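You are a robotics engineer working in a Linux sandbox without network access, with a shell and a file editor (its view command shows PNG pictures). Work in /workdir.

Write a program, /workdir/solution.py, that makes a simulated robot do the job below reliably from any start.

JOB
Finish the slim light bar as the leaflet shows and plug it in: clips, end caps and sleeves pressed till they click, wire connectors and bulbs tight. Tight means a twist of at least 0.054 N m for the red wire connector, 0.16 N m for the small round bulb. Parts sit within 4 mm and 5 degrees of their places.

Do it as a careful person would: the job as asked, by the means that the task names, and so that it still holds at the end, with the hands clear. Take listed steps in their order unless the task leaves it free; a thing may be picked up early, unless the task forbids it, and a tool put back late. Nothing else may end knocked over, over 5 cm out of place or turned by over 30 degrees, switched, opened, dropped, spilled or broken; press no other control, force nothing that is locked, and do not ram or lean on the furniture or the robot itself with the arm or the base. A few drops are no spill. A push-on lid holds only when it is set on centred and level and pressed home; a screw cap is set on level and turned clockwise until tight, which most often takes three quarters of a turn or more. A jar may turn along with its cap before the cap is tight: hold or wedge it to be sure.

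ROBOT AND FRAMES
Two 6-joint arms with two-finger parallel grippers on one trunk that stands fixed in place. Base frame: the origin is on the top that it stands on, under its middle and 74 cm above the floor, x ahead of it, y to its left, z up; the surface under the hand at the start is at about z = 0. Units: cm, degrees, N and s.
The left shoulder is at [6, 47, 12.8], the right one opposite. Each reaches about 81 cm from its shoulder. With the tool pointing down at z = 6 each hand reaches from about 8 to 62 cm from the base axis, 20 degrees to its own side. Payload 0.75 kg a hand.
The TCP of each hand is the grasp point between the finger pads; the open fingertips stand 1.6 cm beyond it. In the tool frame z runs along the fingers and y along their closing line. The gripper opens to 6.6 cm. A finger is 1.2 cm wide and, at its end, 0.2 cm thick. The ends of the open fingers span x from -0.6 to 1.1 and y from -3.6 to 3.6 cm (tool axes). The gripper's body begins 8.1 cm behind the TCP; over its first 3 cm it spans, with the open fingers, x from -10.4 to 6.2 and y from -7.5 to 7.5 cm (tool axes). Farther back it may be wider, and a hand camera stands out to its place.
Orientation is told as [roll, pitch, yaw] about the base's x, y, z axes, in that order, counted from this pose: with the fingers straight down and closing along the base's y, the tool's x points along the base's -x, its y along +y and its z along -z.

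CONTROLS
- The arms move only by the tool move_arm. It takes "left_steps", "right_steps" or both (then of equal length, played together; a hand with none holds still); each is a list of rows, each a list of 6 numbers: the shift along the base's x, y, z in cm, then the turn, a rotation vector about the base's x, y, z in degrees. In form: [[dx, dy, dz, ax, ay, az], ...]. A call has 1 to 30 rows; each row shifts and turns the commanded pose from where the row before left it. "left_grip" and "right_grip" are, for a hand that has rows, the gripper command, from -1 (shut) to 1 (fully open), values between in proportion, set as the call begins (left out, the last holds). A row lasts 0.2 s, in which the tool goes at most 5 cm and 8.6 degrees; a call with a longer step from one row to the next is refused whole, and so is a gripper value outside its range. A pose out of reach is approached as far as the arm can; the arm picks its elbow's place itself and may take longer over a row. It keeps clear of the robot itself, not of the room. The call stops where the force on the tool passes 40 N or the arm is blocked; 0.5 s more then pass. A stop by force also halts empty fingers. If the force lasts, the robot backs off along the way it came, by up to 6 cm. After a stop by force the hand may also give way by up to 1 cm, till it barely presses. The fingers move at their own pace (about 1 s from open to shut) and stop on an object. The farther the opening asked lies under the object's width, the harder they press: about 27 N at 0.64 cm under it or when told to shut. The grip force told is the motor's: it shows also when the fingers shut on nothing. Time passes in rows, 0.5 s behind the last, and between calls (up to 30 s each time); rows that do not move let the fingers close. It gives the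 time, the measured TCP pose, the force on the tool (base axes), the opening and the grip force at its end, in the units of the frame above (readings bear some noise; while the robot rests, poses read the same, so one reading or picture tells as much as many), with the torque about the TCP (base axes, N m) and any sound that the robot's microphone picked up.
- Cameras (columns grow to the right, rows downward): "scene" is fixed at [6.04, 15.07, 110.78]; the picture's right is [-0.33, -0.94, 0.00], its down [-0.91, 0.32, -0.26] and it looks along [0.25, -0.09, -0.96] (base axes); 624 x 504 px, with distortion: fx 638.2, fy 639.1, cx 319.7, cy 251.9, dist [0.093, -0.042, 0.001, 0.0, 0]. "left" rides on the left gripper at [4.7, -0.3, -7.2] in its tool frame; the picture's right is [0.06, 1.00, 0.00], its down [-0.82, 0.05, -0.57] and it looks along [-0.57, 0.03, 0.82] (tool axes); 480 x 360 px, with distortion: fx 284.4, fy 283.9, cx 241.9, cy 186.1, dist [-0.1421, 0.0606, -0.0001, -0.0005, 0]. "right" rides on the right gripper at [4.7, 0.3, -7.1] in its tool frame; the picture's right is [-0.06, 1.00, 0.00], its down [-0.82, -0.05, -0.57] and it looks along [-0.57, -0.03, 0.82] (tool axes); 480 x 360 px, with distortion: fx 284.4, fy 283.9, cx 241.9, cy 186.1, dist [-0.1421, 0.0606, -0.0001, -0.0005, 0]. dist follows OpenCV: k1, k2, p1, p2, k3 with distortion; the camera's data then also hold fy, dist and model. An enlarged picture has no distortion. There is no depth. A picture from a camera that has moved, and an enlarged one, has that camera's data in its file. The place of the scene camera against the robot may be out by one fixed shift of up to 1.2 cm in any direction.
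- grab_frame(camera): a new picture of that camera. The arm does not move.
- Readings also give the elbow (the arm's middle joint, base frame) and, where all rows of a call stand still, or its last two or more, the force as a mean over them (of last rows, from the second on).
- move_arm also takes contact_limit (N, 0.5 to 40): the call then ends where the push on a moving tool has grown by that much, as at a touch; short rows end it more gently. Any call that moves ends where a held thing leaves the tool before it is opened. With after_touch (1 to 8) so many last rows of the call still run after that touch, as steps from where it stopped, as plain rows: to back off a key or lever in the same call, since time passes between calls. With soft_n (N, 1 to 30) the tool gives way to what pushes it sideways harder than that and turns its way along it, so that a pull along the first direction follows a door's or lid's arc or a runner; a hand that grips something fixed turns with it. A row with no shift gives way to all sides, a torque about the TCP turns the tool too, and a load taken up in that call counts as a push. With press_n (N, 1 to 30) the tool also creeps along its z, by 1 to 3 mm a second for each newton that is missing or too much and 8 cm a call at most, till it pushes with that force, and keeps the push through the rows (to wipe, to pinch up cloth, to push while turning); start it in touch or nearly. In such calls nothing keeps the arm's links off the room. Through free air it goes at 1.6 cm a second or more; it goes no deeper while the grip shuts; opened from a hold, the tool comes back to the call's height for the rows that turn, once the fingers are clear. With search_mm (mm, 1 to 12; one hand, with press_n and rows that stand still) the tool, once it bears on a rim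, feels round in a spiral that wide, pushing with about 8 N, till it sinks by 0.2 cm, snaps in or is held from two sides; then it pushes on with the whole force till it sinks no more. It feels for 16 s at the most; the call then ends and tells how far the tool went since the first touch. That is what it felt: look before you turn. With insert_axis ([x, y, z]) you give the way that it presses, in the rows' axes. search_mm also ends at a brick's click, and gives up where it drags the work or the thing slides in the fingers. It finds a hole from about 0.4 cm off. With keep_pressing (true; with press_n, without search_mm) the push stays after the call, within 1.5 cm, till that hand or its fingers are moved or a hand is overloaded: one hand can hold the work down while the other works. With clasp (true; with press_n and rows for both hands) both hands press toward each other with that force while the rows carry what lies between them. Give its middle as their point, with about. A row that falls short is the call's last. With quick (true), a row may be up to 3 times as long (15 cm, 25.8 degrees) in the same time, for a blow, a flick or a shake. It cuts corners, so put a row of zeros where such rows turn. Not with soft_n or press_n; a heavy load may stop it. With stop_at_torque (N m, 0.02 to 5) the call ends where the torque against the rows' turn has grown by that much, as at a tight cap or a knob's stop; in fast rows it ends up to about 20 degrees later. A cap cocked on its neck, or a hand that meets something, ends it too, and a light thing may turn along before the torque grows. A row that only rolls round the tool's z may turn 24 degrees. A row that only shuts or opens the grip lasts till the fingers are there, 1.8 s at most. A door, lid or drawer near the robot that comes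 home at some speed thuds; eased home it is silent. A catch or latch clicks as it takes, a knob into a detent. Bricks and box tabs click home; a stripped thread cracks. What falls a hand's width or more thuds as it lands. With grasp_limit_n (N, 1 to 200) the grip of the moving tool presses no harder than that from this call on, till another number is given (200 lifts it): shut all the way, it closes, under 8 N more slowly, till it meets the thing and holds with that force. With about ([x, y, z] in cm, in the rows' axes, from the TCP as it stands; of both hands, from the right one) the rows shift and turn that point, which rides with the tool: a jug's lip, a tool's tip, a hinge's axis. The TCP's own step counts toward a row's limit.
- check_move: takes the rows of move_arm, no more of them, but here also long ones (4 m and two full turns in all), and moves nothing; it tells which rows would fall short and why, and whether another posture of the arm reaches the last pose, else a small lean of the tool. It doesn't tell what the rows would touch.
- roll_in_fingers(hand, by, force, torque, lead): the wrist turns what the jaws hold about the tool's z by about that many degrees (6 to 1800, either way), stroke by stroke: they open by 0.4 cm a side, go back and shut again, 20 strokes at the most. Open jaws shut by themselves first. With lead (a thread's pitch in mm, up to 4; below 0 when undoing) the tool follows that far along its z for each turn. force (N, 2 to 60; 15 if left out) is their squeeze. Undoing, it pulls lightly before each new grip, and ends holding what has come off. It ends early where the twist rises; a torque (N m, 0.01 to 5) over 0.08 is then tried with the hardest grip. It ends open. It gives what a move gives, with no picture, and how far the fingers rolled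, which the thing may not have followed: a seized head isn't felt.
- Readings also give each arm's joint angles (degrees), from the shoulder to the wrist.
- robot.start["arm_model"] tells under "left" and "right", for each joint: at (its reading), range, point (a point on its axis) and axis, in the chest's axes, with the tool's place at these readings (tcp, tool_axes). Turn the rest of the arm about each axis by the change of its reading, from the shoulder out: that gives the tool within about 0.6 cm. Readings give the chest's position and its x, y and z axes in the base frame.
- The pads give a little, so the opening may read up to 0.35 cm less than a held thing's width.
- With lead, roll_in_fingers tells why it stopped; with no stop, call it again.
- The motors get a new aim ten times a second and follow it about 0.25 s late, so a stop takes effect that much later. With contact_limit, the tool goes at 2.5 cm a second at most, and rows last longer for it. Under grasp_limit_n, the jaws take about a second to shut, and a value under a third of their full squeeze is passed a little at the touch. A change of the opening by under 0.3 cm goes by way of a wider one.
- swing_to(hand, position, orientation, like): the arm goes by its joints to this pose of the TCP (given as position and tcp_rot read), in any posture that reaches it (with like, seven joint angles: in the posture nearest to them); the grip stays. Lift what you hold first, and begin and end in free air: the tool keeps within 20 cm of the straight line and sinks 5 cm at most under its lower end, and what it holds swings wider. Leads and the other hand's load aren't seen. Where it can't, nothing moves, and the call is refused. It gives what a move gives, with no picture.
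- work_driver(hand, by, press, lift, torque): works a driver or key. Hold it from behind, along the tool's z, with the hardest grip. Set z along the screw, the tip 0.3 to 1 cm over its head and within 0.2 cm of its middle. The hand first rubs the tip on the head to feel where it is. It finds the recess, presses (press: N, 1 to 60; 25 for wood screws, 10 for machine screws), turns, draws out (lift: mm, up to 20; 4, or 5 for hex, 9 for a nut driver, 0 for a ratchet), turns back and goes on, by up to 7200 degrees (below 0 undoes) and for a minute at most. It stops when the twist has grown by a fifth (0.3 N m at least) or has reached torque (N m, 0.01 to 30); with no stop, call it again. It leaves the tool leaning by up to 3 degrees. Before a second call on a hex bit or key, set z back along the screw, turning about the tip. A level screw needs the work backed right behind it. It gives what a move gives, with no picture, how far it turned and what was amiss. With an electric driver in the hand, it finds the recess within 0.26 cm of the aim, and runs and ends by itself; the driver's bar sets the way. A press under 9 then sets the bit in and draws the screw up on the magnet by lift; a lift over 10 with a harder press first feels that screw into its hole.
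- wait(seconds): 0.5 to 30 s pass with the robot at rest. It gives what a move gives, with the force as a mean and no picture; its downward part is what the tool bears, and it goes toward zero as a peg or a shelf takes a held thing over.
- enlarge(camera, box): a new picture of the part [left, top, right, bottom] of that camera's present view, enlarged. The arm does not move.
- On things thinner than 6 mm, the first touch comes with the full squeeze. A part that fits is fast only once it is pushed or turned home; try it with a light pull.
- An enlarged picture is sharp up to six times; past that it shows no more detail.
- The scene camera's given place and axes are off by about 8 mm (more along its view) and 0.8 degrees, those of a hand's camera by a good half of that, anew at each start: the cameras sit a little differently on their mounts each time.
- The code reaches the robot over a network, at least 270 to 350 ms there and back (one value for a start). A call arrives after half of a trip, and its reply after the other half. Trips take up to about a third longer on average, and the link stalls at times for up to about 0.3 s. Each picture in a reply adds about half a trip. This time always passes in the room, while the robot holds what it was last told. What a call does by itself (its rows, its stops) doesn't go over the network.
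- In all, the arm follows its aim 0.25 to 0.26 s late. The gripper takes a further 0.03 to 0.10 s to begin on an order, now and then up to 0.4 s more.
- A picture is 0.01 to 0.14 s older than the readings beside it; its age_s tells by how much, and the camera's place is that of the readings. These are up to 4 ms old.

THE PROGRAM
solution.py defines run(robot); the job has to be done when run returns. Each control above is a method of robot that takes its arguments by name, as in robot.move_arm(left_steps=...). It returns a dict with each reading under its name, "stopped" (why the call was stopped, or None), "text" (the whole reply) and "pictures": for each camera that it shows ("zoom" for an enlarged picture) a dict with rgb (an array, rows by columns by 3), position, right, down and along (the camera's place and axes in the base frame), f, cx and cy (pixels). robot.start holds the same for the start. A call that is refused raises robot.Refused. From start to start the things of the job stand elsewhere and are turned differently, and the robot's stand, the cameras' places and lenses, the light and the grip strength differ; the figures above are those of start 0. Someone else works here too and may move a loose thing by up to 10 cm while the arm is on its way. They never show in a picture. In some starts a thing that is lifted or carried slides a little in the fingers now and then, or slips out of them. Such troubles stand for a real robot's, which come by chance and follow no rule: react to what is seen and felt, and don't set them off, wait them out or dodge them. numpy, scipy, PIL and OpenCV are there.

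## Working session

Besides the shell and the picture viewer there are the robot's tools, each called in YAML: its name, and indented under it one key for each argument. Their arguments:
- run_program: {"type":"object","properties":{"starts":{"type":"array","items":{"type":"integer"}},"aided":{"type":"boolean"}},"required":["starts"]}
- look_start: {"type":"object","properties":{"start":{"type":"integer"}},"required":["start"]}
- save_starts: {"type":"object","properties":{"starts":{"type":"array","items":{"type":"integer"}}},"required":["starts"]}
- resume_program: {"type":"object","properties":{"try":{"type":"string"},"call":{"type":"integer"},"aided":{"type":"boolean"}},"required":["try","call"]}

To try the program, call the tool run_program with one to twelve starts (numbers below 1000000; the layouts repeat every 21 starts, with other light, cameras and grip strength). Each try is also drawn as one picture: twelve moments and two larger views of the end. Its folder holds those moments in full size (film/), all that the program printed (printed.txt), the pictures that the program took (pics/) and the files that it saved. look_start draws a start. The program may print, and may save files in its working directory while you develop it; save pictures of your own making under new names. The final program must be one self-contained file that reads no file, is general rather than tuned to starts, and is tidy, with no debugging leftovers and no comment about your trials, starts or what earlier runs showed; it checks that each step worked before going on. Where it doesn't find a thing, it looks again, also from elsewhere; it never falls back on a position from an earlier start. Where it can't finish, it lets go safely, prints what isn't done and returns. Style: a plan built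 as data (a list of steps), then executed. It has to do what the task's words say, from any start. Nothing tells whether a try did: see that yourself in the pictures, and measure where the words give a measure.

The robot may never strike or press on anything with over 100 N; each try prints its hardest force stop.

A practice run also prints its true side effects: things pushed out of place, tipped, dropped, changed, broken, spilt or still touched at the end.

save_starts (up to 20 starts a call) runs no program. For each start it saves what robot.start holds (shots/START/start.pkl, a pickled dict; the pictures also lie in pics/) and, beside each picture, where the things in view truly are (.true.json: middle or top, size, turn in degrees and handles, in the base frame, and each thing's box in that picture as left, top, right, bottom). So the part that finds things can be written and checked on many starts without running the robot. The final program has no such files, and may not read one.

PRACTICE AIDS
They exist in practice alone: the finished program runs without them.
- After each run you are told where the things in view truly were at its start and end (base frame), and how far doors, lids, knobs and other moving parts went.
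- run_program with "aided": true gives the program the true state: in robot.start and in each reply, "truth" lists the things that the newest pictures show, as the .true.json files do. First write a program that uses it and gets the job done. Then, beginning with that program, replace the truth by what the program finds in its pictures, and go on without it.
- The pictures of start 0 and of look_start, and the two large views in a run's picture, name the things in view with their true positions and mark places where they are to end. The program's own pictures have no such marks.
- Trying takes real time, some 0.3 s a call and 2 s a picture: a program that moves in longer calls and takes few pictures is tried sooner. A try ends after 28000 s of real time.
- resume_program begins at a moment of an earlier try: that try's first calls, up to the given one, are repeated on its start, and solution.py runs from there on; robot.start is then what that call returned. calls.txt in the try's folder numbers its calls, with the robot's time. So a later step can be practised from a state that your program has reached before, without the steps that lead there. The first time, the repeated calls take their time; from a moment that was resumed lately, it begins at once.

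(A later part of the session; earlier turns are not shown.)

```bash
cd /workdir/runs; for r in 041_start7 041_start1 041_start16 041_start4; do echo == $r; grep -E "STEP|TROUBLE|route|draw out|seek|END|pop|stopped|press on" $r/log.txt | cut -c1-170 | sed -E 's/\(the readings are.*//; s/ +/ /g' | awk '/STEP/{printf "\n%s %s S%s %s:",$1,$2,$4,$5; next} {$2=""; printf " |%s",$0}'; echo; done | sed -E "s/>> move_arm \{'stopped': 'stopped in row [0-9]+ \((left|right) hand\): the force on the tool passed its limit at/STOP/g; s/>> move_arm \{'heard': 'pop'\}/POP/g" | cut -c1-1500
```

```text
== 041_start7

27 64s S0 clip: |27  route clip [-5.52 27.48 1.97] L0(2)
53 146s S1 clip: |53  route clip [-16.24 35.38 1.05] INF |53  draw out L35u(15) |74  seek there [-25.14 0.52 1.06] 0.7322469740306037 |74  route clip [-25.14 0.52 1.06] R0(1)
100 262s S2 connector: |100  route connector [ 6.18 22.7 2. ] L0(0)
147 371s S3 connector: |147  route connector [-20.4 24.89 1.08] L10u(2)
198 492s S4 end: |198  route end cap [14.52 33.07 2.85] L0(1)
224 547s S5 end: |224  route end cap [-16.36 -32.45 1.87] R5u(2)
253 610s S6 cover: |253  route cover [-13.57 -3.6 2.74] L0(1)
289 678s S7 sleeve: |289  route sleeve [ 10.56 -32.73 2.01] R0+L0(5) |308  route sleeve [-17.62 -8.65 1.09] L0(0)
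338 794s S8 sleeve: |338  route sleeve [12.81 -6.44 1.97] L15u(7) |367  POP
372 866s S9 sleeve: |372  route sleeve [ 12.01 -14.83 1.98] R10d(2)
402 924s S10 sleeve: |402  route sleeve [ -0.9 -39.24 1.89] R0(0)
431 976s S11 bulb: |431  route bulb [10.04 2.22 5.47] L30d(5)
481 1098s S12 bulb: |481  route bulb [ 1.04 31.29 5.47] L0(0)
536 1221s S13 bulb: |536  route bulb [-14.32 42.92 4.56] L0(0)
588 1337s S14 bulb: |588  route bulb [20.3 24.72 4.57] L0(1)
642 1457s S15 plug: |642  route plug [-12.15 -31.87 1.69] R45u(10) |672  STOP 40 N |692  STOP 40 N |694  STOP 40 N |696  STOP 40 N |720  STOP 43 N |723  TROUBLE the plug did not go home |738  seek there [-12.11 -32.2 2.21] 0.42167500156320553 |738  seek near [(array([-12.11, -32.22, 1.63]), np.float64(0.6))] |738  route plug [-12.11 -32.22 1.63] R50u(11) |802  TROUBLE the plug did not go home |817  seek there [-12.14 -33.18 2.54] 0.40342569984009913 |817  seek near [(array([-12.08, -33.02, 1.63]), np.float64(0.61))] |817  route plug [-12.08 -33.02 1.63] R50u(10) |850  STOP 40 N |898  STOP 41 N |900  STOP 49 N |903  TROUBLE the plug did not go home |917  seek there [-11.37 -31.92 3.29] 0.30769771506837246 |917  seek near [(array([-11.15, -31.3 , 1.68]), np.float64(0.63))] |917  route plug [-11.15 -31.3 1.68] R45d(10) |919  TROUBLE the arm did not get where it was sent |921  route plug [-11.15 -31.3 1.68] R40u(10) |951  STOP 40 N |953  STOP 40 N |973  STOP 40 N |997  STOP 43 N |999  STOP 43 N |1002  TROUBLE the plug did not go home |1017  seek there [-10.66 -30.37 4.91] 0.15272597198071053 |1017  seek near [(array([ -9.95, -30.12, 1.68]), np.float64(0.58))] |1017  route plug [ -9.95 -30.12 1.68] R60u(12) |1053  END real 2603
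== 041_start1
 |34  seek there [ 7.7 30.99 5.46] 0.7344467982428882
34 114s S0 clip: |34  route clip [-1.85 33.12 1.96] L10d(2) |56  POP |59  POP
65 173s S1 clip: |65  route clip [-13.65 34.52 2.03] L0+R0(5) |83  route clip [-19.13 0.87 1.05] R0(1)
110 267s S2 connector: |110  route connector [-27.19 40.39 1.07] L15u(5)
162 387s S3 connector: |162  route connector [7.58 7.63 2. ] R15u(12)
216 513s S4 end: |216  route end cap [ 8.36 40. 1.84] L0(1)
244 569s S5 end: |244  route end cap [ 12.42 -44.07 0.78] R50u(13) |272  POP
280 642s S6 cover: |280  route cover [-8.8 6.7 2.69] R0(2)
320 712s S7 sleeve: |320  route sleeve [ 9.97 -30.2 2. ] R20u(4)
354 783s S8 sleeve: |354  route sleeve [ 9.93 -13.7 2.01] R0(0)
390 852s S9 sleeve: |390  route sleeve [ 9.93 -21.94 2. ] R0(0)
417 900s S10 sleeve: |417  route sleeve [ 9.96 -5.48 2. ] R0(1) |440  POP
444 947s S11 bulb: |444  route bulb [9.99 2.24 5.48] R0(0)
498 1064s S12 bulb: |498  route bulb [13.82 11.14 5.47] R25d(4)
554 1186s S13 bulb: |554  route bulb [22.67 28.54 4.56] L0(0)
612 1320s S14 bulb: |612  route bulb [ 7.7 30.99 5.46] L0(0) |615  TROUBLE the bulb is not where it was |623  seek there [ 8.61 29.59 5.49] 0.002247466615328403 |623  seek near [(array([ 3.44, 30.71, 3.32]), np.float64(0.6))] |623  route bulb [ 3.44 30.71 3.32] L45u(10)
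679 1470s S15 plug: |679  route plug [-12.15 -31.89 1.67] R130u+R55u(41) |698  route plug [-11.02 -20.94 1.67] R55u(11) |733  END real 1542
== 041_start16

27 66s S0 clip: |27  route clip [-5.48 27.5 1.96] L5u(2)
51 148s S1 clip: |51  route clip [-17.12 27.21 0.69] R35u(11) |56  TROUBLE the clip is not where it was |66  seek there [-17.18 27.25 0.67] 0.7048408225481488 |66  route clip [-17.18 27.25 0.67] L35u+R0(15) |68  TROUBLE the arm did not get where it was sent |70  route clip [-17.18 27.25 0.67] R35u(17)
98 273s S2 connector: |98  route connector [-12.19 40.38 1.07] L0(0)
148 386s S3 connector: |148  route connector [-19.22 9.4 1.07] R0(0)
198 500s S4 end: |198  route end cap [ 2.73 37.46 2.24] L0(1) |222  POP
226 558s S5 end: |226  route end cap [ 15.45 -46.6 1.85] R0(1) |249  POP
253 616s S6 cover: |253  route cover [-9.99 -0.02 2.71] R0(1)
296 690s S7 sleeve: |296  route sleeve [ 9.93 -22.02 2.01] R0+L0(5) |314  route sleeve [-17.01 1.59 1.09] L0(0)
348 806s S8 sleeve: |348  route sleeve [ 9.93 -13.73 2.01] R10d(3)
376 861s S9 sleeve: |376  route sleeve [ 9.99 -5.41 1.98] R5d(1)
407 917s S10 sleeve: |407  route sleeve [ 4.76 -41.37 1.36] R0(1) |430  POP
434 970s S11 bulb: |434  route bulb [9.99 2.18 5.5 ] R20d(3)
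484 1084s S12 bulb: |484  route bulb [10.01 10.46 5.49] L25d(4)
540 1215s S13 bulb: |540  route bulb [23.25 33.21 4.55] L0(1)
595 1340s S14 bulb: |595  route bulb [11.81 40.13 2.27] L20u(6)
651 1468s S15 plug: |651  route plug [-12.14 -31.87 1.68] R60u(13) |661  TROUBLE the plug lies badly in the fingers |673  route plug [-12.1 -31.79 1.65] R60u(14) |727  END real 1559
== 041_start4

27 66s S0 clip: |27  route clip [-19.55 34.22 1.04] L5u(2)
56 152s S1 clip: |56  route clip [-2.29 35.43 1.92] L0+R0(6) |75  route clip [-20.75 0.32 1.05] R0(1)
102 252s S2 connector: |102  route connector [14.17 40.19 1.07] L0(0)
151 362s S3 connector: |151  route connector [-27.12 16.41 1.07] R15d(3) |155  TROUBLE the connector is not where it was |166  seek there [-27.18 16.4 1.07] -7.06788690781694e-05 |166  seek near [(array([-32.09, 13.88, 1.05]), np.float64(0.83))] |166  route connector [-32.09 13.88 1.05] R5d(3)
219 531s S4 end: |219  route end cap [ 0.69 45.87 1.84] L0(0)
245 582s S5 end: |245  route end cap [ 16.28 -40.99 1.81] R0(1)
273 637s S6 cover: |273  route cover [-9.98 -0.02 2.71] R0(1) |307  POP |307  TROUBLE the cover has pushed a latch open |309  STOP 40 N |310  STOP 40 N |319  press on [-0.04 -0.07 -0.07 -0.14 -0.22 0.09] [True] |323  TROUBLE the arm did not get where it was sent |332  press on [ 0.09 0.04 -0.07 -0.05 -0.2 -0.08] [] |333  POP |336  TROUBLE the arm did not get where it was sent |345  press on [ 0.25 -0.1 -0.06 -0.37 -0.78 -0.04] [True] |346  POP |349  TROUBLE the arm did not get where it was sent |358  press on [ 0.17 0.02 -0.08 -0.44 -0.82 0.09] [True] |362  TROUBLE the arm did not get where it was sent |370  press on [ 0.3 -0.02 -0.03 -0.55 -0.62 0.4 ] [] |377  TROUBLE the arm did not get where it was sent
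379 880s S7 sleeve: |379  route sleeve [12.01 -5.35 1.98] INF |379  draw out R5d(1) |399  seek there [-12.02 1.63 2.21] 0.7451517819683905 |399  route sleeve [ 9.95 -30.3 2.01] INF |399  draw out R0(0) |418  TROUBLE the arm did not get where it was sent |447  seek all [(array([-21.11, 7.77, 1.09]), np.float64(0.82))] |447  route sleeve [ 9.96 -22.05 2.01] INF |447  draw out R0(0) |467  seek there [-20.76 -5.96 1.14] 0.5997791992404996 |467  route sleeve [ 9.94 -13.73 2. ] INF |467  draw out R15d(3) |490  seek there [-12.01 14.07 2.21] 0.7089342998838072 |490  route sleeve [-12.02 1.63 2.21] INF |490  draw out L0(0) |510  seek there [-11.98 2.38 2.04] 0.7658869891061908 |510  route sleeve [-21.11 7.77 1.09] INF |510  draw out L0(0) |525  TROUBLE the sleeve could not be brought to its place |533  seek there [-22.46 9.33 1.22] 0.6575007889865415 |533  route sleeve [-20.76 -5.96 1.14] INF |533  draw out R0(0) |554  seek there [-20.86 -4.31 1.02] 0.6919402501452581 |554  route sleeve [-12.01 14.07 2.21] INF |554  draw out L0(0) |573  seek there [-12.32 13.9 1.73] 0.7117619409525305 |573  route sleeve [-11.98 2.38 2.04] INF |573  draw out R0(0) |593  seek there [-11.88 1.88 2.16] 0.7483955123710747 |593  route sleeve [-22.46 9.33 1.22] INF |593  draw out R0(0) |606  TROUBLE the sleeve could not be brought to its place |614  seek there [-21.02 7.61 1.12] 0.5520883091663389 |614  route sleeve [-20.86 -4.31 1.02] INF |614  draw out L0(0) |634  seek there [-20.79 -4.22 0.99] 0.68899024
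```

```bash
cd /workdir/runs; for r in 036_start* 041_start*; do echo $r $(stat -c '%y' $r/cp_0.pkl | cut -c12-19) $(stat -c '%y' $r/log.txt | cut -c12-19) $(stat -c '%y' $r/film.png | cut -c12-19) $(grep END $r/log.txt) pics $(ls $r/pics | wc -l); done; nproc; uptime; ps aux --sort=-%cpu | head -5; df -h /workdir | tail -1
```

```text
036_start1 00:40:25 01:20:54 00:00:00 944 2029s END real 2560 pics 656
036_start3 00:40:25 01:09:51 00:00:00 708 1573s END real 1897 pics 422
036_start4 00:40:23 01:20:21 00:00:00 976 2174s END real 2528 pics 542
036_start9 00:40:25 01:27:30 00:00:00 1020 2253s END real 2956 pics 504
041_start1 02:46:45 03:10:03 00:00:00 733 1582s END real 1542 pics 458
041_start16 02:46:35 03:10:20 00:00:00 727 1615s END real 1559 pics 450
041_start4 02:46:01 05:02:23 00:00:00 798 2435s END real 8283 pics 468
041_start7 02:46:27 03:27:44 00:00:00 1053 2273s END real 2603 pics 728
2
 05:04:06 up 11:37,  0 users,  load average: 0.16, 0.61, 0.82
USER       PID %CPU %MEM    VSZ   RSS TTY      STAT START   TIME COMMAND
agent     8391  5.8  0.0   5700  2968 ?        S    05:04   0:00 bash /dev/fd/3
root      7796  0.3  0.0      0     0 ?        I    02:29   0:34 [kdamond.0]
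root         1  0.3  0.3  66264 14004 ?        S<Ll Dec22   2:09 /process_api --firecracker-init --addr 0.0.0.0:2024 --max-ws-buffer-size 32768 --block-local-connections --log-vsock-port 5002 --control-vsock-port 5001 --listen-vsock-port 2024 --tcp-readiness-only --auth-required
/dev/vda        252G  5.1G   77G   7% /
```

```bash
cd /workdir/runs; awk '$1>=219 && $1<=326' 041_start4/log.txt | grep -v -E "  bar |follow|sight" | cut -c1-220 | sed -E 's/ +/ /g'
```

```text
219 531s gauge 0.79/28/0.6 [ 0. -0. -0.42 0.01 -0.07 0. ] true-est [0. 0. 0.02] yaw -133.0/-0.0 tilt 0.0/0.1
219 531s checkpoint 4 call 219
219 531s STEP 4 end cap [ 0. 24.15 2.33] real 398
219 531s route end cap [ 0.69 45.87 1.84] L0(0)
227 553s gripped 1.57 32.7 [ 0.05 0.09 -0.07 0.01 0.06 -0.12]
229 555s feel narrow 0.81 wide 0.81 [-0.01 0.01 -0.03 0.36 -0.05 0.18]
229 555s feel 0.81/123/0.9 [-0.01 0.02 -0.02 0.33 -0.06 0.17] true-est [ 0.04 -0.06 0.03] yaw -88.0/2.3 tilt 0.0/0.4
229 555s poise 0.2 [ 0. 24.15 2.33 0. 0. 0. ]
231 559s feel 0.74/113/0.2 [ 0. 0.01 -0. -0.15 0.07 -0.07] true-est [ 0.01 -0.07 0.07] yaw -90.0/-0.1 tilt 1.0/0.4
233 562s feel 0.74/113/0.1 [ 0.01 0.01 -0. -0.12 0.12 0.01] true-est [-0.05 0. 0.08] yaw -90.0/-0.0 tilt 1.0/0.3
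235 565s feel 0.74/112/0.2 [-0.01 -0.01 0.01 0.16 -0.15 0. ] true-est [ 0.01 -0.04 0.06] yaw -90.0/-0.0 tilt 1.0/0.3
235 565s poised [-0.01 -0.01 1.31 -0.03 -0.25 -0.04] [-40.59 12.95 105.89 3.05 60.78 -40.9 ]
236 568s push 0 [ 0.01 -0.02 0.76 0.08 -0.16 -0. ] [ 2.8 -3.3 -1.7] False
237 568s feel 0.74/112/0.1 [ 0. -0. 0. 0.06 0.01 0.03] true-est [-0. -0.01 0.1 ] yaw -90.0/-0.0 tilt 1.0/0.2
237 568s felt [ 0.01 -0.04 0.77 0.08 -0.2 -0.03]
238 571s push 0 [ 0.01 -0.03 0.15 -0.01 0.17 -0.01] [ 0.1 0.3 -1.6] False
239 571s feel 0.78/118/0.1 [ 0. -0. -0. 0.06 -0. -0.01] true-est [ 0.01 -0.01 0.06] yaw -90.0/-0.0 tilt 0.0/0.2
239 571s felt [-0.01 -0.04 0.11 -0.04 0.15 -0.01]
240 574s >> move_arm {'heard': 'snap'}
240 574s push 4 [-0.02 -0. -0.17 -0.13 -0.07 -0.08] [ 0.7 -1.3 2.1] True
242 578s confirm 9 [-0.01 0. -0.17 -0.02 -0.16 0.03] 1.56 [True] true-est [ 0.02 -0.05 0.14] yaw -90.0/0.0 tilt 0.0/0.2
245 582s checkpoint 5 call 245
245 582s STEP 5 end cap [ 0. -24.15 2.33] real 436
245 582s route end cap [ 16.28 -40.99 1.81] R0(1)
253 603s gripped 5.74 33.0 [-0.04 0.08 0.02 0.01 0.14 0.08]
255 605s feel narrow 0.78 wide 0.78 [ 0.01 -0. -0. 0.39 -0.21 0.17]
255 605s feel 0.78/192/0.5 [ 0.01 0. -0. 0.3 -0.23 0.13] true-est [0.05 0.01 0.11] yaw -86.0/3.8 tilt 0.0/0.8
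255 605s poise 0.2 [ 0. -24.15 2.33 0. 0. 0. ]
257 610s feel 0.78/192/0.7 [-0.03 -0.01 -0.01 0.36 -1.11 -0.17] true-est [ 0.01 -0.09 0.14] yaw -90.0/0.2 tilt 1.0/1.3
259 613s feel 0.80/197/0.4 [ 0.01 0. -0.03 -0.22 0.11 -0.02] true-est [-0.01 -0.09 0.14] yaw -90.0/-0.0 tilt 1.0/0.4
261 616s feel 0.76/187/0.2 [ 0. 0. -0. -0.13 0.09 0.02] true-est [-0. -0.04 0.1 ] yaw -90.0/0.1 tilt 1.0/0.3
261 616s poised [-0. -0.02 1.37 -0.23 0.24 0.07] [ 36.46 9.99 109.81 -0.38 61.08 -52.45]
262 619s push 0 [ 0.1 0.09 0.9 -0.03 0.15 -0.12] [4.8 3.3 1.7] False
263 619s feel 0.76/188/0.5 [ 0.01 0.01 0.03 -0.23 0.64 0.1 ] true-est [ 0.01 -0.05 0.11] yaw -90.0/-0.2 tilt 1.0/0.8
263 619s felt [ 0.08 0.08 0.86 -0.66 0.4 -0.21]
264 622s push 0 [ 0.05 0.03 0.64 0.15 -0.2 0.01] [0.2 0.3 3.5] False
265 622s feel 0.74/182/0.2 [ 0.01 -0. 0.01 0.07 0.24 0.11] true-est [-0.05 0.01 0.13] yaw -90.0/-0.1 tilt 1.0/0.3
265 622s felt [ 0.06 0.04 0.64 -0.07 -0.28 -0.1 ]
266 626s push 0 [ 0.02 0.04 0.02 -0.07 0.03 -0.09] [ 3.9 3.2 -1.8] False
267 626s feel 0.74/182/0.1 [-0. 0. -0. -0.08 -0.06 -0.06] true-est [-0.02 -0.01 0.15] yaw -90.0/-0.0 tilt 1.0/0.1
267 626s felt [ 0.01 0.06 0.02 -0.07 0.12 -0.03]
268 628s >> move_arm {'heard': 'snap'}
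268 628s push 4 [ 0. 0.03 -0.19 0.04 0.12 -0.02] [ 0.7 1.1 -1. ] True
270 632s confirm 9 [ 0.02 0.03 -0.22 -0.07 -0.18 -0.12] 5.74 [True] true-est [-0.01 -0.08 0.19] yaw -90.0/-0.1 tilt 0.0/0.2
273 637s checkpoint 6 call 273
273 637s STEP 6 cover [0. 0. 2.09] real 484
273 637s route cover [-9.98 -0.02 2.71] R0(1)
280 652s gripped 5.76 32.5 [-0.02 0.2 0.08 0.24 -0.19 -0.04]
282 654s feel narrow 0.84 wide 0.84 [-0.02 0.01 0.04 0.03 -0.37 -0.09]
282 654s feel 0.84/146/0.4 [-0.02 0.01 0.03 -0.01 -0.36 -0.09] true-est [-0.02 0.03 -0.05] yaw -90.0/0.0 tilt 1.0/0.6
282 654s poise 0.3 [0. 0. 2.09 0. 0. 0. ]
284 659s feel 0.86/150/0.2 [ 0. 0.01 0. -0.16 -0.02 0.01] true-est [ 0.06 0.03 -0.07] yaw -90.0/0.1 tilt 0.0/0.3
286 662s feel 0.86/149/0.1 [ 0.01 -0. -0. -0. -0.03 0.01] true-est [ 0.04 0. -0.03] yaw -90.0/-0.2 tilt 0.0/0.2
288 665s feel 0.88/153/0.2 [-0. 0.01 0. -0.22 0.1 0. ] true-est [ 0.01 0.02 -0.1 ] yaw -90.0/0.2 tilt 0.0/0.6
288 665s poised [-0.03 -0.02 5.51 -0.25 0.59 0.16] [ 57.01 42.86 47.43 0.28 89.64 -32.39]
289 668s push 0 [ 0.17 -0.02 4.5 -0.06 -0.12 -0.21] [ 0.7 0.2 -5.6] False
290 668s feel 0.88/153/0.0 [-0. -0. -0. 0.03 -0.01 -0.01] true-est [ 0.03 0.01 -0.02] yaw -90.0/-0.1 tilt 1.0/0.1
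290 668s felt [ 0.17 -0.01 4.53 -0.05 -0.12 -0.14]
291 672s push 0 [ 0.12 0.15 4.09 0.25 -0.32 -0.02] [ 9.8 17.3 2.4] False
292 672s feel 0.87/152/0.0 [-0. -0. 0. 0.03 -0.01 -0. ] true-est [-0.02 0.06 -0.07] yaw -90.0/-0.1 tilt 1.0/0.4
292 672s felt [ 0.13 0.15 4.08 0.25 -0.32 -0.07]
293 675s push 0 [ 0.14 0.23 3.69 0.45 -0.22 -0.16] [-5.4 -7.2 -5.8] False
294 675s feel 0.87/151/0.1 [-0.01 0. -0. -0.02 -0.09 0. ] true-est [-0.04 -0.01 -0.07] yaw -90.0/-0.1 tilt 1.0/0.5
294 675s felt [ 0.14 0.23 3.68 0.52 -0.15 -0.14]
295 678s push 0 [ 0.06 0.04 3.03 0.02 -0.14 -0.13] [-1.3 -1.1 -3.8] False
296 678s feel 0.86/147/1.2 [-0.08 0.01 0.01 -0.17 -2.27 0.08] true-est [ 0.04 0.03 -0.03] yaw -90.0/-0.1 tilt 2.0/2.4
296 678s felt [ 0.06 0.15 3.04 2.37 0.03 -0.15]
297 682s push 0 [-0.03 0.15 2.65 0.47 -0.36 -0.26] [ -7.8 -12.1 -5.6] False
298 682s feel 0.87/145/1.6 [-0.09 -0. 0.01 0.04 -2.92 0.01] true-est [0.02 0.08 0. ] yaw -90.0/-0.3 tilt 3.0/3.4
298 682s felt [-0.01 0.23 2.61 3.36 -0.41 -0.28]
299 685s push 0 [ 0.06 0.08 2.52 0.46 -0.48 -0.12] [ -7.1 -11.5 -4.8] False
300 685s feel 0.88/145/1.7 [-0.11 0. -0. -0.02 -3.15 0. ] true-est [-0.06 0.01 -0.02] yaw -90.0/-0.0 tilt 4.0/3.7
300 685s felt [ 0.07 0.2 2.54 3.65 -0.5 -0.02]
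301 688s push 0 [ 0.19 0.17 2.49 0.56 -0.57 0.03] [ 8.3 15. 6.4] False
302 688s feel 0.87/142/1.7 [-0.11 0.01 -0.01 -0.29 -3.11 -0.06] true-est [ 0.03 0.04 -0.05] yaw -90.0/0.1 tilt 4.0/3.7
302 688s felt [ 0.17 0.27 2.46 3.66 -0.25 0.07]
303 692s push 3 [ 0.23 0.19 2.47 0.47 -0.61 -0.14] [-1.7 -2.6 -2.8] False
304 692s feel 0.85/138/1.7 [-0.12 0.01 -0.02 -0.18 -3.25 0.02] true-est [-0. 0.01 -0.06] yaw -90.0/-0.1 tilt 4.0/3.8
304 692s felt [ 0.21 0.31 2.47 3.74 -0.44 -0.12]
305 695s push 6 [-0.12 -0.12 1.26 -0.53 0.21 0.04] [ 4.3 8. -7.1] False
306 695s feel 0.88/123/1.3 [-0.06 -0.03 0. 0.65 -2.05 0.18] true-est [ 0.03 0.06 -0.02] yaw -90.0/0.1 tilt 2.0/1.6
306 695s felt [-0.11 -0.12 1.24 1.52 -0.49 0.1 ]
307 698s >> move_arm {'heard': 'pop'}
307 698s push 6 [-0.12 -0.22 0.18 0.42 -0.48 0.4 ] [ 5.7 10.1 -8.4] False
307 698s TROUBLE the cover has pushed a latch open
308 699s poise 0.3 [-10.01 -0.03 0.92 -0.05 0.08 -0.02]
309 701s >> move_arm {'stopped': 'stopped in row 4 (right hand): the force on the tool passed its limit at 40 N (the readings are from after the stop); the commanded pose is now the measured one', 'heard': 'pop'}
310 702s >> move_arm {'stopped': 'stopped in row 4 (right hand): the force on the tool passed its limit at 40 N (the readings are from after the stop); the commanded pose is now the measured one'}
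311 705s >> move_arm {'heard': 'snap'}
312 707s short [-0.17 -2.5 4.91 0.35 -2.82 0.2 ]
319 726s >> move_arm {'heard': 'snap'}
319 726s press on [-0.04 -0.07 -0.07 -0.14 -0.22 0.09] [True]
323 740s short [-0.06 -4.04 9.02 0.19 -4.45 -0.27]
323 740s TROUBLE the arm did not get where it was sent
325 743s short [ 0.05 -1.6 6.05 -0.04 -3.15 -0.14]
```

```bash
cd /workdir/runs; for r in 041_start7 041_start1 041_start16 036_start1 036_start3 036_start4 036_start9; do echo == $r; awk '/STEP 6/{p=1} /STEP 7/{p=0} p' $r/log.txt | grep -E "poised|push |felt|pop|TROUBLE" | head -34 | sed -E 's/ +/ /g' | awk '/poised/{print; next} /push /{printf "%s F%s ",$1,$4; next} /felt/{$1="";$2="";$3=""; print; next} {print}' ; done; grep -B2 -A0 "TROUBLE the arm did not" 041_start16/log.txt 041_start7/log.txt | cut -c1-200
```

```text
== 041_start7
269 645s poised [-0.04 0.11 6.21 0.14 -0.15 0.12] [-52.25 28.63 71.02 0.57 82.06 37.56]
270 F0    [-0.08 0.11 5.28 0.01 0.22 0.21]
272 F0    [-0.02 0.07 4.36 0.14 -0.04 -0.14]
274 F0    [ 0.01 -0.03 3.36 0.11 -0.02 0.17]
276 F0    [-0.08 0.07 2.42 0.14 0.25 0.17]
278 F0    [ 0.01 0.04 1.66 -0.11 -0.03 -0.19]
280 F0    [-0.08 0.11 0.91 0.19 0.18 -0.02]
282 F0    [-0.04 -0.03 0.33 -0.12 0.17 0.03]
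284 F0    [-0.06 0.01 0. -0.22 0.11 -0.06]
286 F0    [-0.07 -0.09 -0.01 -0.36 -0.03 -0.05]
== 041_start1
296 673s poised [-0. -0.02 6.37 0.2 -0.03 -0.01] [ 58.7 24.68 76.29 1.9 77.29 -35.8 ]
297 F0    [ 0.02 -0.03 5.58 0.01 -0.13 -0.04]
299 F0    [-0.08 -0.04 4.77 0.29 -0.02 -0.11]
301 F0    [-0.01 -0.05 3.88 -0.05 -0.02 0.29]
303 F0    [-0.04 0.04 2.99 -0.02 0.15 0.18]
305 F0    [-0.01 -0.11 2.09 -0.07 0.1 0.01]
307 F0    [ 0.03 -0.09 1.64 0.04 -0.13 0.12]
309 F0    [-0.06 -0.08 1.1 -0.04 -0.57 0.03]
311 F0    [-0.09 -0.01 0.99 -0. 0.1 0.17]
313 F0    [ 0. -0.13 0.63 -0.53 0.27 -0.09]
315 F0    [-0.12 -0.08 0.02 0.03 0.61 0.05]
317 F3    [-0.05 -0.1 -0.01 0.04 0.39 0.15]
== 041_start16
268 643s poised [-0.02 -0.02 5.81 -0.29 0.22 -0.28] [ 58.38 43.91 46.31 -3.81 90.55 -32.69]
269 F0    [ 0.1 0.14 5.02 0.25 -0.06 0.34]
271 F0    [0.03 0.06 4.09 0.15 0.01 0.28]
273 F0    [ 0.02 -0. 3.35 0.09 -0.02 0.15]
275 F0    [ 0.04 0.11 2.81 0.34 -0.2 0.05]
277 F0    [ 0.09 -0.01 1.99 -0.02 0.35 0.09]
279 F0    [-0.01 0.03 1.31 0.03 0.44 -0.01]
281 F0    [ 0.01 -0.13 0.81 0.39 0.19 -0.06]
283 F0    [ 0.12 0.1 0.62 0.17 -0.72 0.1 ]
285 F0    [-0.06 -0. 0.42 0.38 0.46 0.03]
287 F0    [ 0.05 0.02 0.15 0.1 0.12 -0.02]
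289 F0    [ 0.06 0.06 0.07 0.25 0.02 -0.1 ]
291 F0    [ 0.03 0.08 0. 0.12 -0.14 -0.2 ]
293 F3    [ 0.02 0.07 -0.02 0.05 0.07 -0.19]
== 036_start1
553 1177s poised [-0. -0.09 6.27 0.01 -0.24 0.02] [ 58.81 24.66 76.58 1.47 77.09 -35.5 ]
554 F0    [-0.1 -0.02 5.58 0.23 0.16 0.02]
556 F0    [ 0.01 -0.07 4.64 -0.13 0.06 -0.09]
558 F0    [-0.08 0.08 3.83 0.19 -0.14 -0.03]
560 F0    [-0.08 0.05 3. 0. 0.24 0.02]
562 F0    [ 0.06 0.09 2.09 -0.2 -0.13 -0.1 ]
564 F0    [ 0.02 0.1 1.64 0.19 0.22 -0.02]
566 F0    [-0.05 -0.12 1.06 0.16 0.36 -0.12]
568 F0    [-0.08 -0.07 0.44 -0.13 0.44 -0.12]
570 F0    [ 0.04 -0.03 0.03 -0.22 0.12 -0.14]
572 F3    [ 0.03 -0.02 0.03 -0.17 -0.03 -0.18]
== 036_start3
270 625s poised [ 0.2 -0.06 6.36 -0.05 -0.29 0.21] [-53.96 26.87 73.71 2.05 76.23 35.86]
271 F0    [-0.16 0.05 5.33 0.2 -0.2 -0.25]
273 F0    [-0.12 0.07 4.3 0.08 0.27 -0.27]
275 F0    [-0.15 0.16 3.42 1.15 0.15 -0.2 ]
277 F0    [-0.09 0.22 2.37 3.91 -0.44 0.05]
279 F0    [-0.06 0.26 1.89 4.55 -0.45 0.02]
281 F0    [-0.06 0.03 1.37 3.36 -0.68 0.02]
283 F0    [-0.04 0.16 0.73 0.82 0.58 0.27]
285 F0    [-0.1 0.05 0.17 0.32 0.2 0.03]
287 F0    [-0.07 0.03 -0.03 -0.14 -0.02 -0.02]
== 036_start4
256 594s poised [-0.23 0.05 5.73 -0.35 0.23 -0.05] [ 57.13 42.04 48.66 0.22 89.32 -32.17]
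257 F0    [-0.03 0.05 4.88 -0. 0.1 -0.03]
259 F0    [0.02 0.02 4.13 0.05 0.11 0.42]
261 F0    [ 0.04 -0.01 3.51 0.07 0.15 0.05]
263 F0    [-0.06 -0.03 2.85 -0.08 0.57 0.08]
265 F0    [-0.05 -0.05 2.07 -0.08 -0.57 0.24]
267 F0    [-0.02 -0.01 1.93 0.24 -0.56 0.17]
269 F3    [-0.09 -0.19 1.08 -0.27 0.24 0.36]
271 620s >> move_arm {'heard': 'pop'}
271 F3    [-0.04 -0.16 0.27 -0.09 0.22 0.18]
273 F3    [-0.03 -0.06 0.14 0.09 0.04 0.23]
== 036_start9
319 817s poised [-0.1 -0.18 6.23 -0.13 0.08 -0.09] [ 56.88 41.73 48.61 0.5 89.63 -33.73]
320 F0    [ 0.03 0.1 5.24 -0.04 0.14 -0.01]
322 F0    [ 0.14 0.07 4.58 0.1 -0.13 -0. ]
324 F0    [ 0.08 -0.1 3.67 0.15 -0.23 0.01]
326 F0    [ 0.14 0.06 3.35 0.39 -0.34 0.07]
328 F0    [0. 0.03 2.32 0.06 0.44 0.03]
330 F0    [ 0.1 -0.08 1.74 -0.07 -0.14 0.18]
332 F0    [0.15 0.04 1.59 0.12 0.16 0.16]
334 F3    [ 0.08 -0.1 0.95 0.16 0.26 -0.09]
336 F3    [ 0. -0.15 0.06 0.02 0.35 0.02]
041_start16/log.txt-66 195s route clip [-17.18  27.25   0.67] L35u+R0(15)
041_start16/log.txt-68 205s    short [  0.24 -21.63  16.49  -0.37 -12.49  29.58]
041_start16/log.txt:68 205s TROUBLE the arm did not get where it was sent
--
041_start7/log.txt-917 1987s route plug [-11.15 -31.3    1.68] R45d(10)
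041_start7/log.txt-919 1998s    short [ 0.23 -3.01 -1.5  -6.24  1.87  7.92]
041_start7/log.txt:919 1998s TROUBLE the arm did not get where it was sent
```

```bash
cd /workdir/runs; awk '$1>=642 && $1<=803' 041_start7/log.txt | grep -E "gripped|poise|push |felt|stopped|TROUBLE|confirm|feel [0-9]" | sed -E 's/ +/ /g; s/>> move_arm.*limit at ([0-9]+) N.*/STOP \1/' | awk '/push /{printf "%s F%s ",$1,$4; next} /feel /{f=$4" "$5$6" "$7" "$8" "$9" "$10" "$11; t=$0; sub(/.*true-est/,"",t); next} /felt/{$1="";$2="";$3=""; print $0, " | feel",f," T",t; next} {print}' | cut -c1-200 | head -75
```

```text
650 1480s gripped 2.18 33.2 [ 0.04 0.03 0.06 0.17 -0.07 -0.14]
652 1482s poise 0.5 [ 0.4 -31.82 3.48 0. 0. 0. ]
659 1498s poised [-0.06 -0.01 1.95 0.07 0.48 0.23] [29.7 26.12 82.55 13.9 94.49 30.6 ]
660 F0    [-0.11 -0.11 1.43 0.03 0.23 0.2 ]  | feel 0.65/55/0.2 [0.01 0.01 -0.02 -0.01 -0.01 -0.09]  T  [0.7 0.03 0.43] yaw 91.0/0.2 tilt 21.0/0.2
662 F0    [-0.16 -0.11 1.19 -0.07 0.35 0.27]  | feel 0.65/55/0.2 [0. 0.01 -0.01 -0.02 0.02 -0.08]  T  [0.75 0.03 0.37] yaw 91.0/0.3 tilt 21.0/0.4
664 F0    [-0.16 -0.07 1.19 0.16 0.27 0.02]  | feel 0.64/54/0.1 [0. 0. 0. 0.04 0.02 -0.04]  T  [ 0.74 -0.01 0.37] yaw 90.0/0.0 tilt 21.0/0.3
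666 F4    [-0.13 -0.01 1.17 0.34 0.15 -0.13]  | feel 0.64/53/0.2 [-0.0.02 0. -0.13 0.01 0.05] true-est  T  [ 0.73 -0.05 0.39] yaw 90.0/-0.1 tilt 21.0/0.4
668 F9    [-0.11 0.05 1.16 0.5 -0.08 0.16]  | feel 0.58/48/0.2 [0.01 0.01 -0. -0.04 0.05 -0.05]  T  [ 0.72 -0.01 0.4 ] yaw 90.0/0.2 tilt 22.0/0.5
670 F14    [-0.13 0.12 1.16 0.53 -0.13 -0.02]  | feel 0.68/53/0.7 [0.04 0.04 -0.01 -0.26 0.16 0.16]  T  [ 0.84 -0.08 0.4 ] yaw 90.0/-0.0 tilt 23.0/0.5
672 1522s STOP 40
672 F18    [ 1.42 0.15 1.21 1.48 -7.47 0.35]  | feel 0.71/50/0.1 [-1.370.05 -0.66 -0.78 -7.25 -0.29] true-est  T  [-0.4 -0.07 0.37] yaw 90.0/0.3 tilt 23.0/7.6
675 1526s poise 0.8 [ 0.4 -31.82 3.48 0. 0. 0. ]
681 1534s poised [ 0.01 0.01 1.84 -0.15 0.12 0.1 ] [29.24 29.05 80.61 16.2 99.86 31.4 ]
682 F0    [ 0.03 -0.01 1.37 -0.03 -0.01 -0.01]  | feel 0.70/50/0.1 [0. 0. -0.01 0.01 -0.01 -0.02]  T  [-0.43 -0.07 0.29] yaw 89.0/-0.0 tilt 16.0/0.0
684 F0    [0.01 0.05 1.32 0.34 0.01 0.01]  | feel 0.72/51/0.1 [0.01 0.01 -0.01 -0.03 -0.02 -0.02]  T  [-0.41 -0.12 0.34] yaw 89.0/0.0 tilt 16.0/0.3
686 F4    [ 0. 0.09 1.33 0.48 -0.09 0.02]  | feel 0.72/51/0.1 [0.01 0. -0.01 -0.01 0.01 -0.  T  [-0.4 -0.05 0.33] yaw 89.0/0.0 tilt 16.0/0.5
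688 F9    [ 0.02 0.13 1.34 0.48 -0.27 0.2 ]  | feel 0.71/50/0.1 [0.01 -0. -0.01 0.01 -0. -0.05]  T  [-0.41 -0.09 0.32] yaw 89.0/0.2 tilt 16.0/0.5
690 F14    [-0.01 0.2 1.25 0.66 -0.32 0.22]  | feel 0.71/50/0.2 [0.01 0. -0.01 -0.04 -0.04 -0.08]  T  [-0.38 -0.15 0.31] yaw 89.0/0.2 tilt 16.0/0.7
692 1555s STOP 40
692 F18    [-0.12 0.22 1.27 0.7 -0.17 0.27]  | feel 0.67/49/0.3 [0.02 0.01 -0.03 -0.06 -0.03 -0.07]  T  [-0.38 -0.07 0.29] yaw 89.0/0.3 tilt 16.0/0.7
694 1559s STOP 40
694 F24    [-0.27 0.23 1.1 0.34 -0.14 0.24]  | feel 0.68/50/0.3 [0.02 -0.01 -0.03 -0.05 0. -0.03]  T  [-0.42 -0.09 0.36] yaw 89.0/0.2 tilt 19.0/0.4
696 1563s STOP 40
696 F24    [-0.01 0.2 -0.28 0.09 0.07 0.31]  | feel 0.59/37/0.8 [0.09 -0.01 0.03 -0.03 0.36 0.47]  T  [-0.29 -0.08 0.54] yaw 90.0/0.3 tilt 9.0/0.1
699 1567s poise 0.8 [ 0.4 -31.82 3.48 0. 0. 0. ]
705 1575s poised [-0.07 -0.02 1.94 -0.02 -0.09 0.21] [29.38 28.65 81.02 15.81 99.24 30.71]
706 F0    [-0.03 -0.04 1.26 -0.21 0.01 -0.11]  | feel 0.67/50/0.1 [-0.-0. 0. -0.01 -0.01 0.07] true-est  T  [-0.27 -0.05 0.6 ] yaw 90.0/-0.1 tilt 9.0/0.2
708 F0    [-0.08 -0.01 1.09 0.18 0.05 0.01]  | feel 0.66/49/0.1 [-0.01-0. 0. 0.01 -0.04 -0.04] true-est  T  [-0.33 -0.06 0.57] yaw 90.0/0.0 tilt 9.0/0.2
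710 F0    [-0.07 0.05 1.08 0.36 0.04 -0.04]  | feel 0.66/49/0.0 [-0.-0. 0. -0.01 0.01 0.04] true-est  T  [-0.33 -0.11 0.58] yaw 90.0/-0.0 tilt 9.0/0.4
712 F4    [-0.05 0.1 1.08 0.49 -0.1 -0.08]  | feel 0.65/49/0.1 [0. -0. -0. 0.05 -0.01 -0.  T  [-0.35 -0.06 0.58] yaw 90.0/-0.1 tilt 9.0/0.5
714 F9    [-0.04 0.18 0.05 0.01 -0.2 0.02]  | feel 0.63/47/0.1 [-0.01-0. 0. -0.05 -0.02 0.07] true-est  T  [-0.35 -0.06 0.51] yaw 90.0/0.0 tilt 10.0/0.2
716 F14    [-0.02 0.19 -0.18 0.37 -0.39 0.1 ]  | feel 0.62/46/0.2 [-0.010.01 0.01 -0.1 -0.02 0.03] true-est  T  [-0.27 -0.05 0.54] yaw 90.0/0.1 tilt 10.0/0.5
718 F18    [ 0.02 0.19 -0.3 0.34 -0.58 -0.14]  | feel 0.56/36/0.2 [0.01 0.01 -0.01 -0.04 -0.05 0.07]  T  [-0.29 -0.06 0.56] yaw 90.0/-0.1 tilt 9.0/0.7
720 1602s STOP 43
720 F24    [ 0.02 0.21 -0.3 0.87 -0.44 0.08]  | feel 0.55/35/0.2 [0.01 0.01 -0. -0.15 0.04 0.08]  T  [-0.3 -0.06 0.56] yaw 90.0/0.1 tilt 9.0/1.0
723 1606s TROUBLE the plug did not go home
724 1607s poise inf [-12.06 -28.74 1.64 67.07 -70.13 68.07]
745 1664s gripped 2.19 32.9 [-0.14 -0.08 -0.1 -0.04 -0.08 0.14]
747 1666s poise 1.8 [ 0.4 -31.82 3.48 0. 0. 0. ]
754 1681s poised [0.02 0.07 1.99 0.18 0.56 0.12] [ 25.86 41.59 67.36 25.27 117.96 29.95]
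755 F0    [-0.07 0.04 1.55 0.2 0.34 0.14]  | feel 0.62/96/0.2 [-0.01-0. 0.02 -0. 0.03 0.03] true-est  T  [-0.04 0.09 0.11] yaw 90.0/0.1 tilt 1.0/0.4
757 F0    [-0.13 0.02 1.53 0.67 0.52 0.05]  | feel 0.65/99/0.2 [-0.01-0. -0.01 0.09 -0.15 0.03] true-est  T  [-0.09 0.13 0.13] yaw 90.0/0.1 tilt 1.0/0.8
759 F4    [-0.15 0.04 1.53 0.48 0.56 -0.02]  | feel 0.62/95/0.1 [0. -0. -0. 0.08 0.05 -0.06]  T  [-0.08 0.1 0.13] yaw 90.0/-0.0 tilt 1.0/0.7
761 F9    [-0.15 0.11 1.47 1.14 0.76 -0.19]  | feel 0.65/98/0.8 [-0.010.04 0.04 -0.44 0.41 -0.47] true-est  T  [-0.08 0.06 0.2 ] yaw 90.0/-0.2 tilt 2.0/1.4
764 1697s poise 1.7 [ 0.4 -31.82 3.48 0. 0. 0. ]
770 1706s poised [-0.03 -0.04 1.9 -0.23 -0.02 0.04] [ 26.32 41.2 67.65 24.12 117.74 30.66]
771 F0    [-0.06 -0.02 1.45 -0.21 0.21 -0. ]  | feel 0.64/95/0.1 [-0.-0. -0. -0.01 -0.04 0.05] true-est  T  [-0.05 0.04 0.21] yaw 91.0/-0.0 tilt 3.0/0.3
773 F0    [-0.07 -0.01 1.41 0.56 0.33 -0.01]  | feel 0.63/93/0.2 [-0.010.01 0. -0.16 -0.06 -0.09] true-est  T  [-0.05 0.06 0.25] yaw 91.0/-0.0 tilt 2.0/0.7
775 F4    [-0.08 0.01 1.41 0.43 0.23 0.02]  | feel 0.63/93/0.1 [-0.-0. -0. -0. -0.03 -0.02] true-est  T  [-0.03 0.02 0.25] yaw 91.0/0.0 tilt 2.0/0.5
777 F9    [-0.08 0.06 1.38 0.43 0.16 0.23]  | feel 0.64/93/0.3 [-0.0.01 0.02 0.06 0.05 -0.17] true-est  T  [-0.02 0.08 0.28] yaw 91.0/0.2 tilt 2.0/0.5
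780 1723s poise 1.8 [ 0.4 -31.82 3.48 0. 0. 0. ]
786 1732s poised [-0.04 -0.14 1.91 -0.21 0.08 0.24] [ 26.21 41.32 67.48 24.02 118.2 30.85]
787 F0    [-0.1 -0.04 1.41 -0.1 0.22 0.05]  | feel 0.64/94/0.1 [0.01 -0.01 -0. 0.06 0.07 0.05]  T  [-0.11 0.05 0.25] yaw 91.0/0.0 tilt 3.0/0.2
789 F0    [-0.08 0.02 1.39 0.13 0.24 0.12]  | feel 0.65/95/0.1 [0. 0. -0. 0.06 0.01 -0.07]  T  [-0.03 0. 0.27] yaw 91.0/0.1 tilt 2.0/0.3
791 F4    [-0.07 0.08 1.37 0.78 0.36 0.07]  | feel 0.65/96/0.1 [-0.0. 0. -0. 0. -0.08] true-est  T  [-0.05 0.08 0.29] yaw 91.0/0.1 tilt 2.0/0.9
793 F9    [-0.08 0.1 1.34 1. 0.72 0.04]  | feel 0.66/95/0.6 [0.03 0.03 0.01 -0.29 0.56 -0.45]  T  [-0.05 0.06 0.32] yaw 91.0/0.0 tilt 2.0/1.2
795 F14    [-0.06 0.02 1.1 0.02 4.42 -1. ]  | feel 0.66/96/2.6 [0.27 0. 0.22 -0.15 5.02 0.55]  T  [0.07 0. 0.57] yaw 89.0/-1.0 tilt 11.0/4.4
797 F14    [-0.07 0.13 1.16 0.45 1.2 -0.38]  | feel 0.63/89/1.2 [0.09 0.01 0.08 -0.11 2.2 0.11]  T  [0.02 0.01 0.6 ] yaw 90.0/-0.4 tilt 8.0/1.3
799 F18    [-0.76 0.1 1.93 -1.38 16.38 0.27]  | feel 0.74/66/0.4 [1.48 -0.11 -0.28 1.75 17.01 0.29]  T  [ 0.27 0.06 -0.17] yaw 90.0/0.1 tilt 28.0/16.4
802 1760s TROUBLE the plug did not go home
803 1762s poise inf [-11.63 -29.2 1.68 62.44 -73.87 62.35]
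```

```bash
cd /workdir/runs; for r in 041_start7 041_start1 041_start16 036_start3; do echo == $r; grep -E "STEP|push [0-9]|confirm" $r/log.txt | sed -E 's/\[ +/[/g; s/ +/ /g' | awk '/STEP/{printf "\n%s:",$5; next} /confirm/{printf " C%s",$4; next} {printf " F%s@%s",$4,$7}' | cut -c1-330 | grep -v -E "^cover"; done; echo; awk '$1>=1017' 041_start7/log.txt | grep -E "gripped|poise|felt|confirm" | cut -c1-170
```

```text
== 041_start7

clip: F0@0.3 F0@0.14 F4@-0.14 C9
clip: F0@0.29 F0@0.01 F4@-0.03 C9
connector: F0@0.65 F0@-0.03
connector: F0@0.03 F0@0.08 F3@0.04
end: F0@0.65 F0@0.12 F4@-0.14 C9
end: F0@0.86 F0@0.33 F0@0.07 F4@-0.17 C9
sleeve: F0@1.52 F0@0.98 F0@0.39 F0@0.06 F4@-0.04 C9
sleeve: F0@1.72 F0@1.17 F0@0.58 F0@0.04 F4@-0.06 C9 C14
sleeve: F0@1.98 F0@1.63 F0@1.52 F4@0.43 F4@-0. C9
sleeve: F0@1.59 F0@0.85 F0@0.42 F0@0.15 F4@-0.01 C9
bulb: F0@0.82 F0@0.2 F0@-0.
bulb: F0@1.3 F0@1.01 F0@0.38 F0@-0.02 F0@0.11 F3@0.01
bulb: F0@1.4 F0@0.86 F0@0.24 F0@0.07 F0@-0.1
bulb: F0@1.42 F0@0.97 F0@0.49 F0@0.06 F0@-0.04
plug: F0@1.42 F0@1.17 F0@1.18 F4@1.2 F9@1.15 F14@1.11 F18@1.15 F0@1.37 F0@1.3 F4@1.31 F9@1.33 F14@1.27 F18@1.24 F24@1.07 F24@-0.32 F0@1.25 F0@1.09 F0@1.08 F4@1.07 F9@0.04 F14@-0.16 F18@-0.34 F24@-0.3 F0@1.57 F0@1.52 F4@1.54 F9@1.5 F0@1.45 F0@1.43 F4@1.41 F9@1.4 F0@1.43 F0@1.39 F4@1.36 F9@1.31 F14@1.01 F14@1.14 F18@0.73 F0@1.4 F0
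== 041_start1

clip: F0@0.28 F0@-0.04 F4@-0.08 C9 C14 C18
clip: F0@0.27 F0@0.06 F4@-0.08 C9
connector: F0@0.53 F0@0.03 F0@0.11 F3@0.02
connector: F0@0.55 F0@0.02 F0@0.02 F3@0.01
end: F0@0.76 F0@0.26 F0@0.01 F4@-0.11 C9
end: F0@0.91 F0@0.47 F0@0.04 F4@-0.2 C9 C14 C18
sleeve: F0@1.79 F0@1.48 F0@1.04 F0@0.68 F0@0.93 F4@0.58 F4@0.19 C9
sleeve: F0@1.77 F0@1.22 F0@0.81 F0@0.17 F0@0.25 F4@0.17 F9@0.16 F14@0.08 C9
sleeve: F0@1.62 F0@1.1 F0@0.56 F0@0.15 C9
sleeve: F0@1.59 F0@1.07 F0@0.48 F0@0.1 C9
bulb: F0@1.65 F0@1.14 F0@0.61 F0@0.13 F0@0.11 F3@-0.08
bulb: F0@1.79 F0@1.33 F0@0.9 F0@0.41 F0@0.04 F0@0.05 F3@0.04
bulb: F0@1.5 F0@1.12 F0@0.83 F0@0.57 F0@0.13 F0@0.12 F3@0.01
bulb: F0@1.63 F0@1.24 F0@0.83 F0@0.45 F0@0.18 F0@0.22 F3@-0.02
plug: F0@1.54 F0@1.18 F0@0.91 F0@0.69 F0@0.66 F4@0.55 F9@0.1 C9
== 041_start16

clip: F0@0.14 F4@-0.05 C9
clip: F0@0.21 F0@0.14 F4@-0.06 C9
connector: F0@0.49 F0@-0.13
connector: F0@0.36 F0@0.1 F0@-0.08
end: F0@0.71 F0@0.32 F0@0.13 F4@-0.07 C9
end: F0@0.66 F0@-0.05 F4@-0.15 C9
sleeve: F0@1.91 F0@1.33 F0@0.87 F0@0.37 F0@0.17 F0@0.13 F4@0.05 C9
sleeve: F0@1.76 F0@1.19 F0@0.74 F0@0.1 C9
sleeve: F0@1.64 F0@1.05 F0@0.66 F0@0.18 F0@0.18 F4@0.05 C9
sleeve: F0@1.65 F0@1.09 F0@0.67 F0@0.17 C9
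bulb: F0@1.51 F0@0.96 F0@0.47 F0@-0.02
bulb: F0@1.7 F0@1.26 F0@1.23 F0@1.32 F3@0.52 F3@0.03
bulb: F0@1.21 F0@1.11 F0@0.57 F0@0.15 F0@0.04 F3@0.03
bulb: F0@1.52 F0@1.06 F0@0.47 F0@0.04 F0@0.02 F3@0.03
plug: F0@1.7 F0@1.6 F4@1.64 F9@1.62 F0@1.65 F0@1.35 F0@1.16 F0@1.14 F4@0.69 F4@0.55 F9@0.37 F9@0.09 C9
== 036_start3

clip: F0@0.28 F0@-0.02 F4@-0.09
clip: F0@0.24 F0@0.01 F4@-0.12
connector: F0@0.65 F0@0.06 F3@-0.
connector: F0@0.98 F0@0.58 F0@0.24 F0@0.02 F3@0.05
end: F0@0.76 F0@0.15 F4@-0.11
end: F0@0.71 F0@0.18 F4@-0.11
sleeve: F0@1.63 F0@1.19 F0@0.98 F0@0.85 F4@0.55 F4@0.02
sleeve: F0@1.78 F0@1.19 F0@0.54 F0@0.1
sleeve: F0@1.75 F0@1.28 F0@0.93 F0@0.55 F0@0.08
sleeve: F0@1.49 F0@1.08 F0@0.63 F0@0.1
bulb: F0@1.54 F0@0.97 F0@0.38 F0@0.44 F3@-0.07
bulb: F0@1.91 F0@1.46 F0@0.97 F0@0.66 F0@0.08 F3@0.06
bulb: F0@1.53 F0@1.17 F0@0.75 F0@0.32 F0@0.04 F3@-0.12
bulb: F0@1.49 F0@1. F0@0.36 F0@0.16 F0@0. F3@-0.01
plug: F0@1.32 F0@0.93 F0@0.67 F0@0.49 F0@0.4 F4@0.27 F9@-0.19

1024 2214s    gripped 2.18 33.0 [-0.08 -0.14 -0.11 -0.32  0.02  0.18]
1026 2216s poise 2.4 [  0.4  -31.82   3.48   0.     0.   180.  ]
1033 2232s poised [ 0.04 -0.01  1.91 -0.18  0.02 -0.16] [ 62.12   4.97 138.11 -89.04  52.72 -42.66]
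1035 2236s felt [ 0.07 -0.01  1.49 -0.42 -0.15 -0.06]
1037 2239s felt [ 0.15 -0.    1.27  0.05 -0.51  0.05]
1039 2242s felt [ 0.19  0.01  1.17  0.17 -0.84  0.16]
1041 2246s felt [ 0.09 -0.01  0.74  0.1  -0.34  0.26]
1043 2249s felt [ 0.12  0.01  0.63  0.14 -0.67  0.37]
1045 2253s felt [ 0.09  0.    0.56  0.44 -0.52  0.04]
1048 2260s confirm 9 [ 0.05  0.01  0.23  0.22 -0.38 -0.1 ] 2.17 [True] true-est [ 0.17  0.12 -0.07] yaw -90.0/179.9 tilt 6.0/0.4
```

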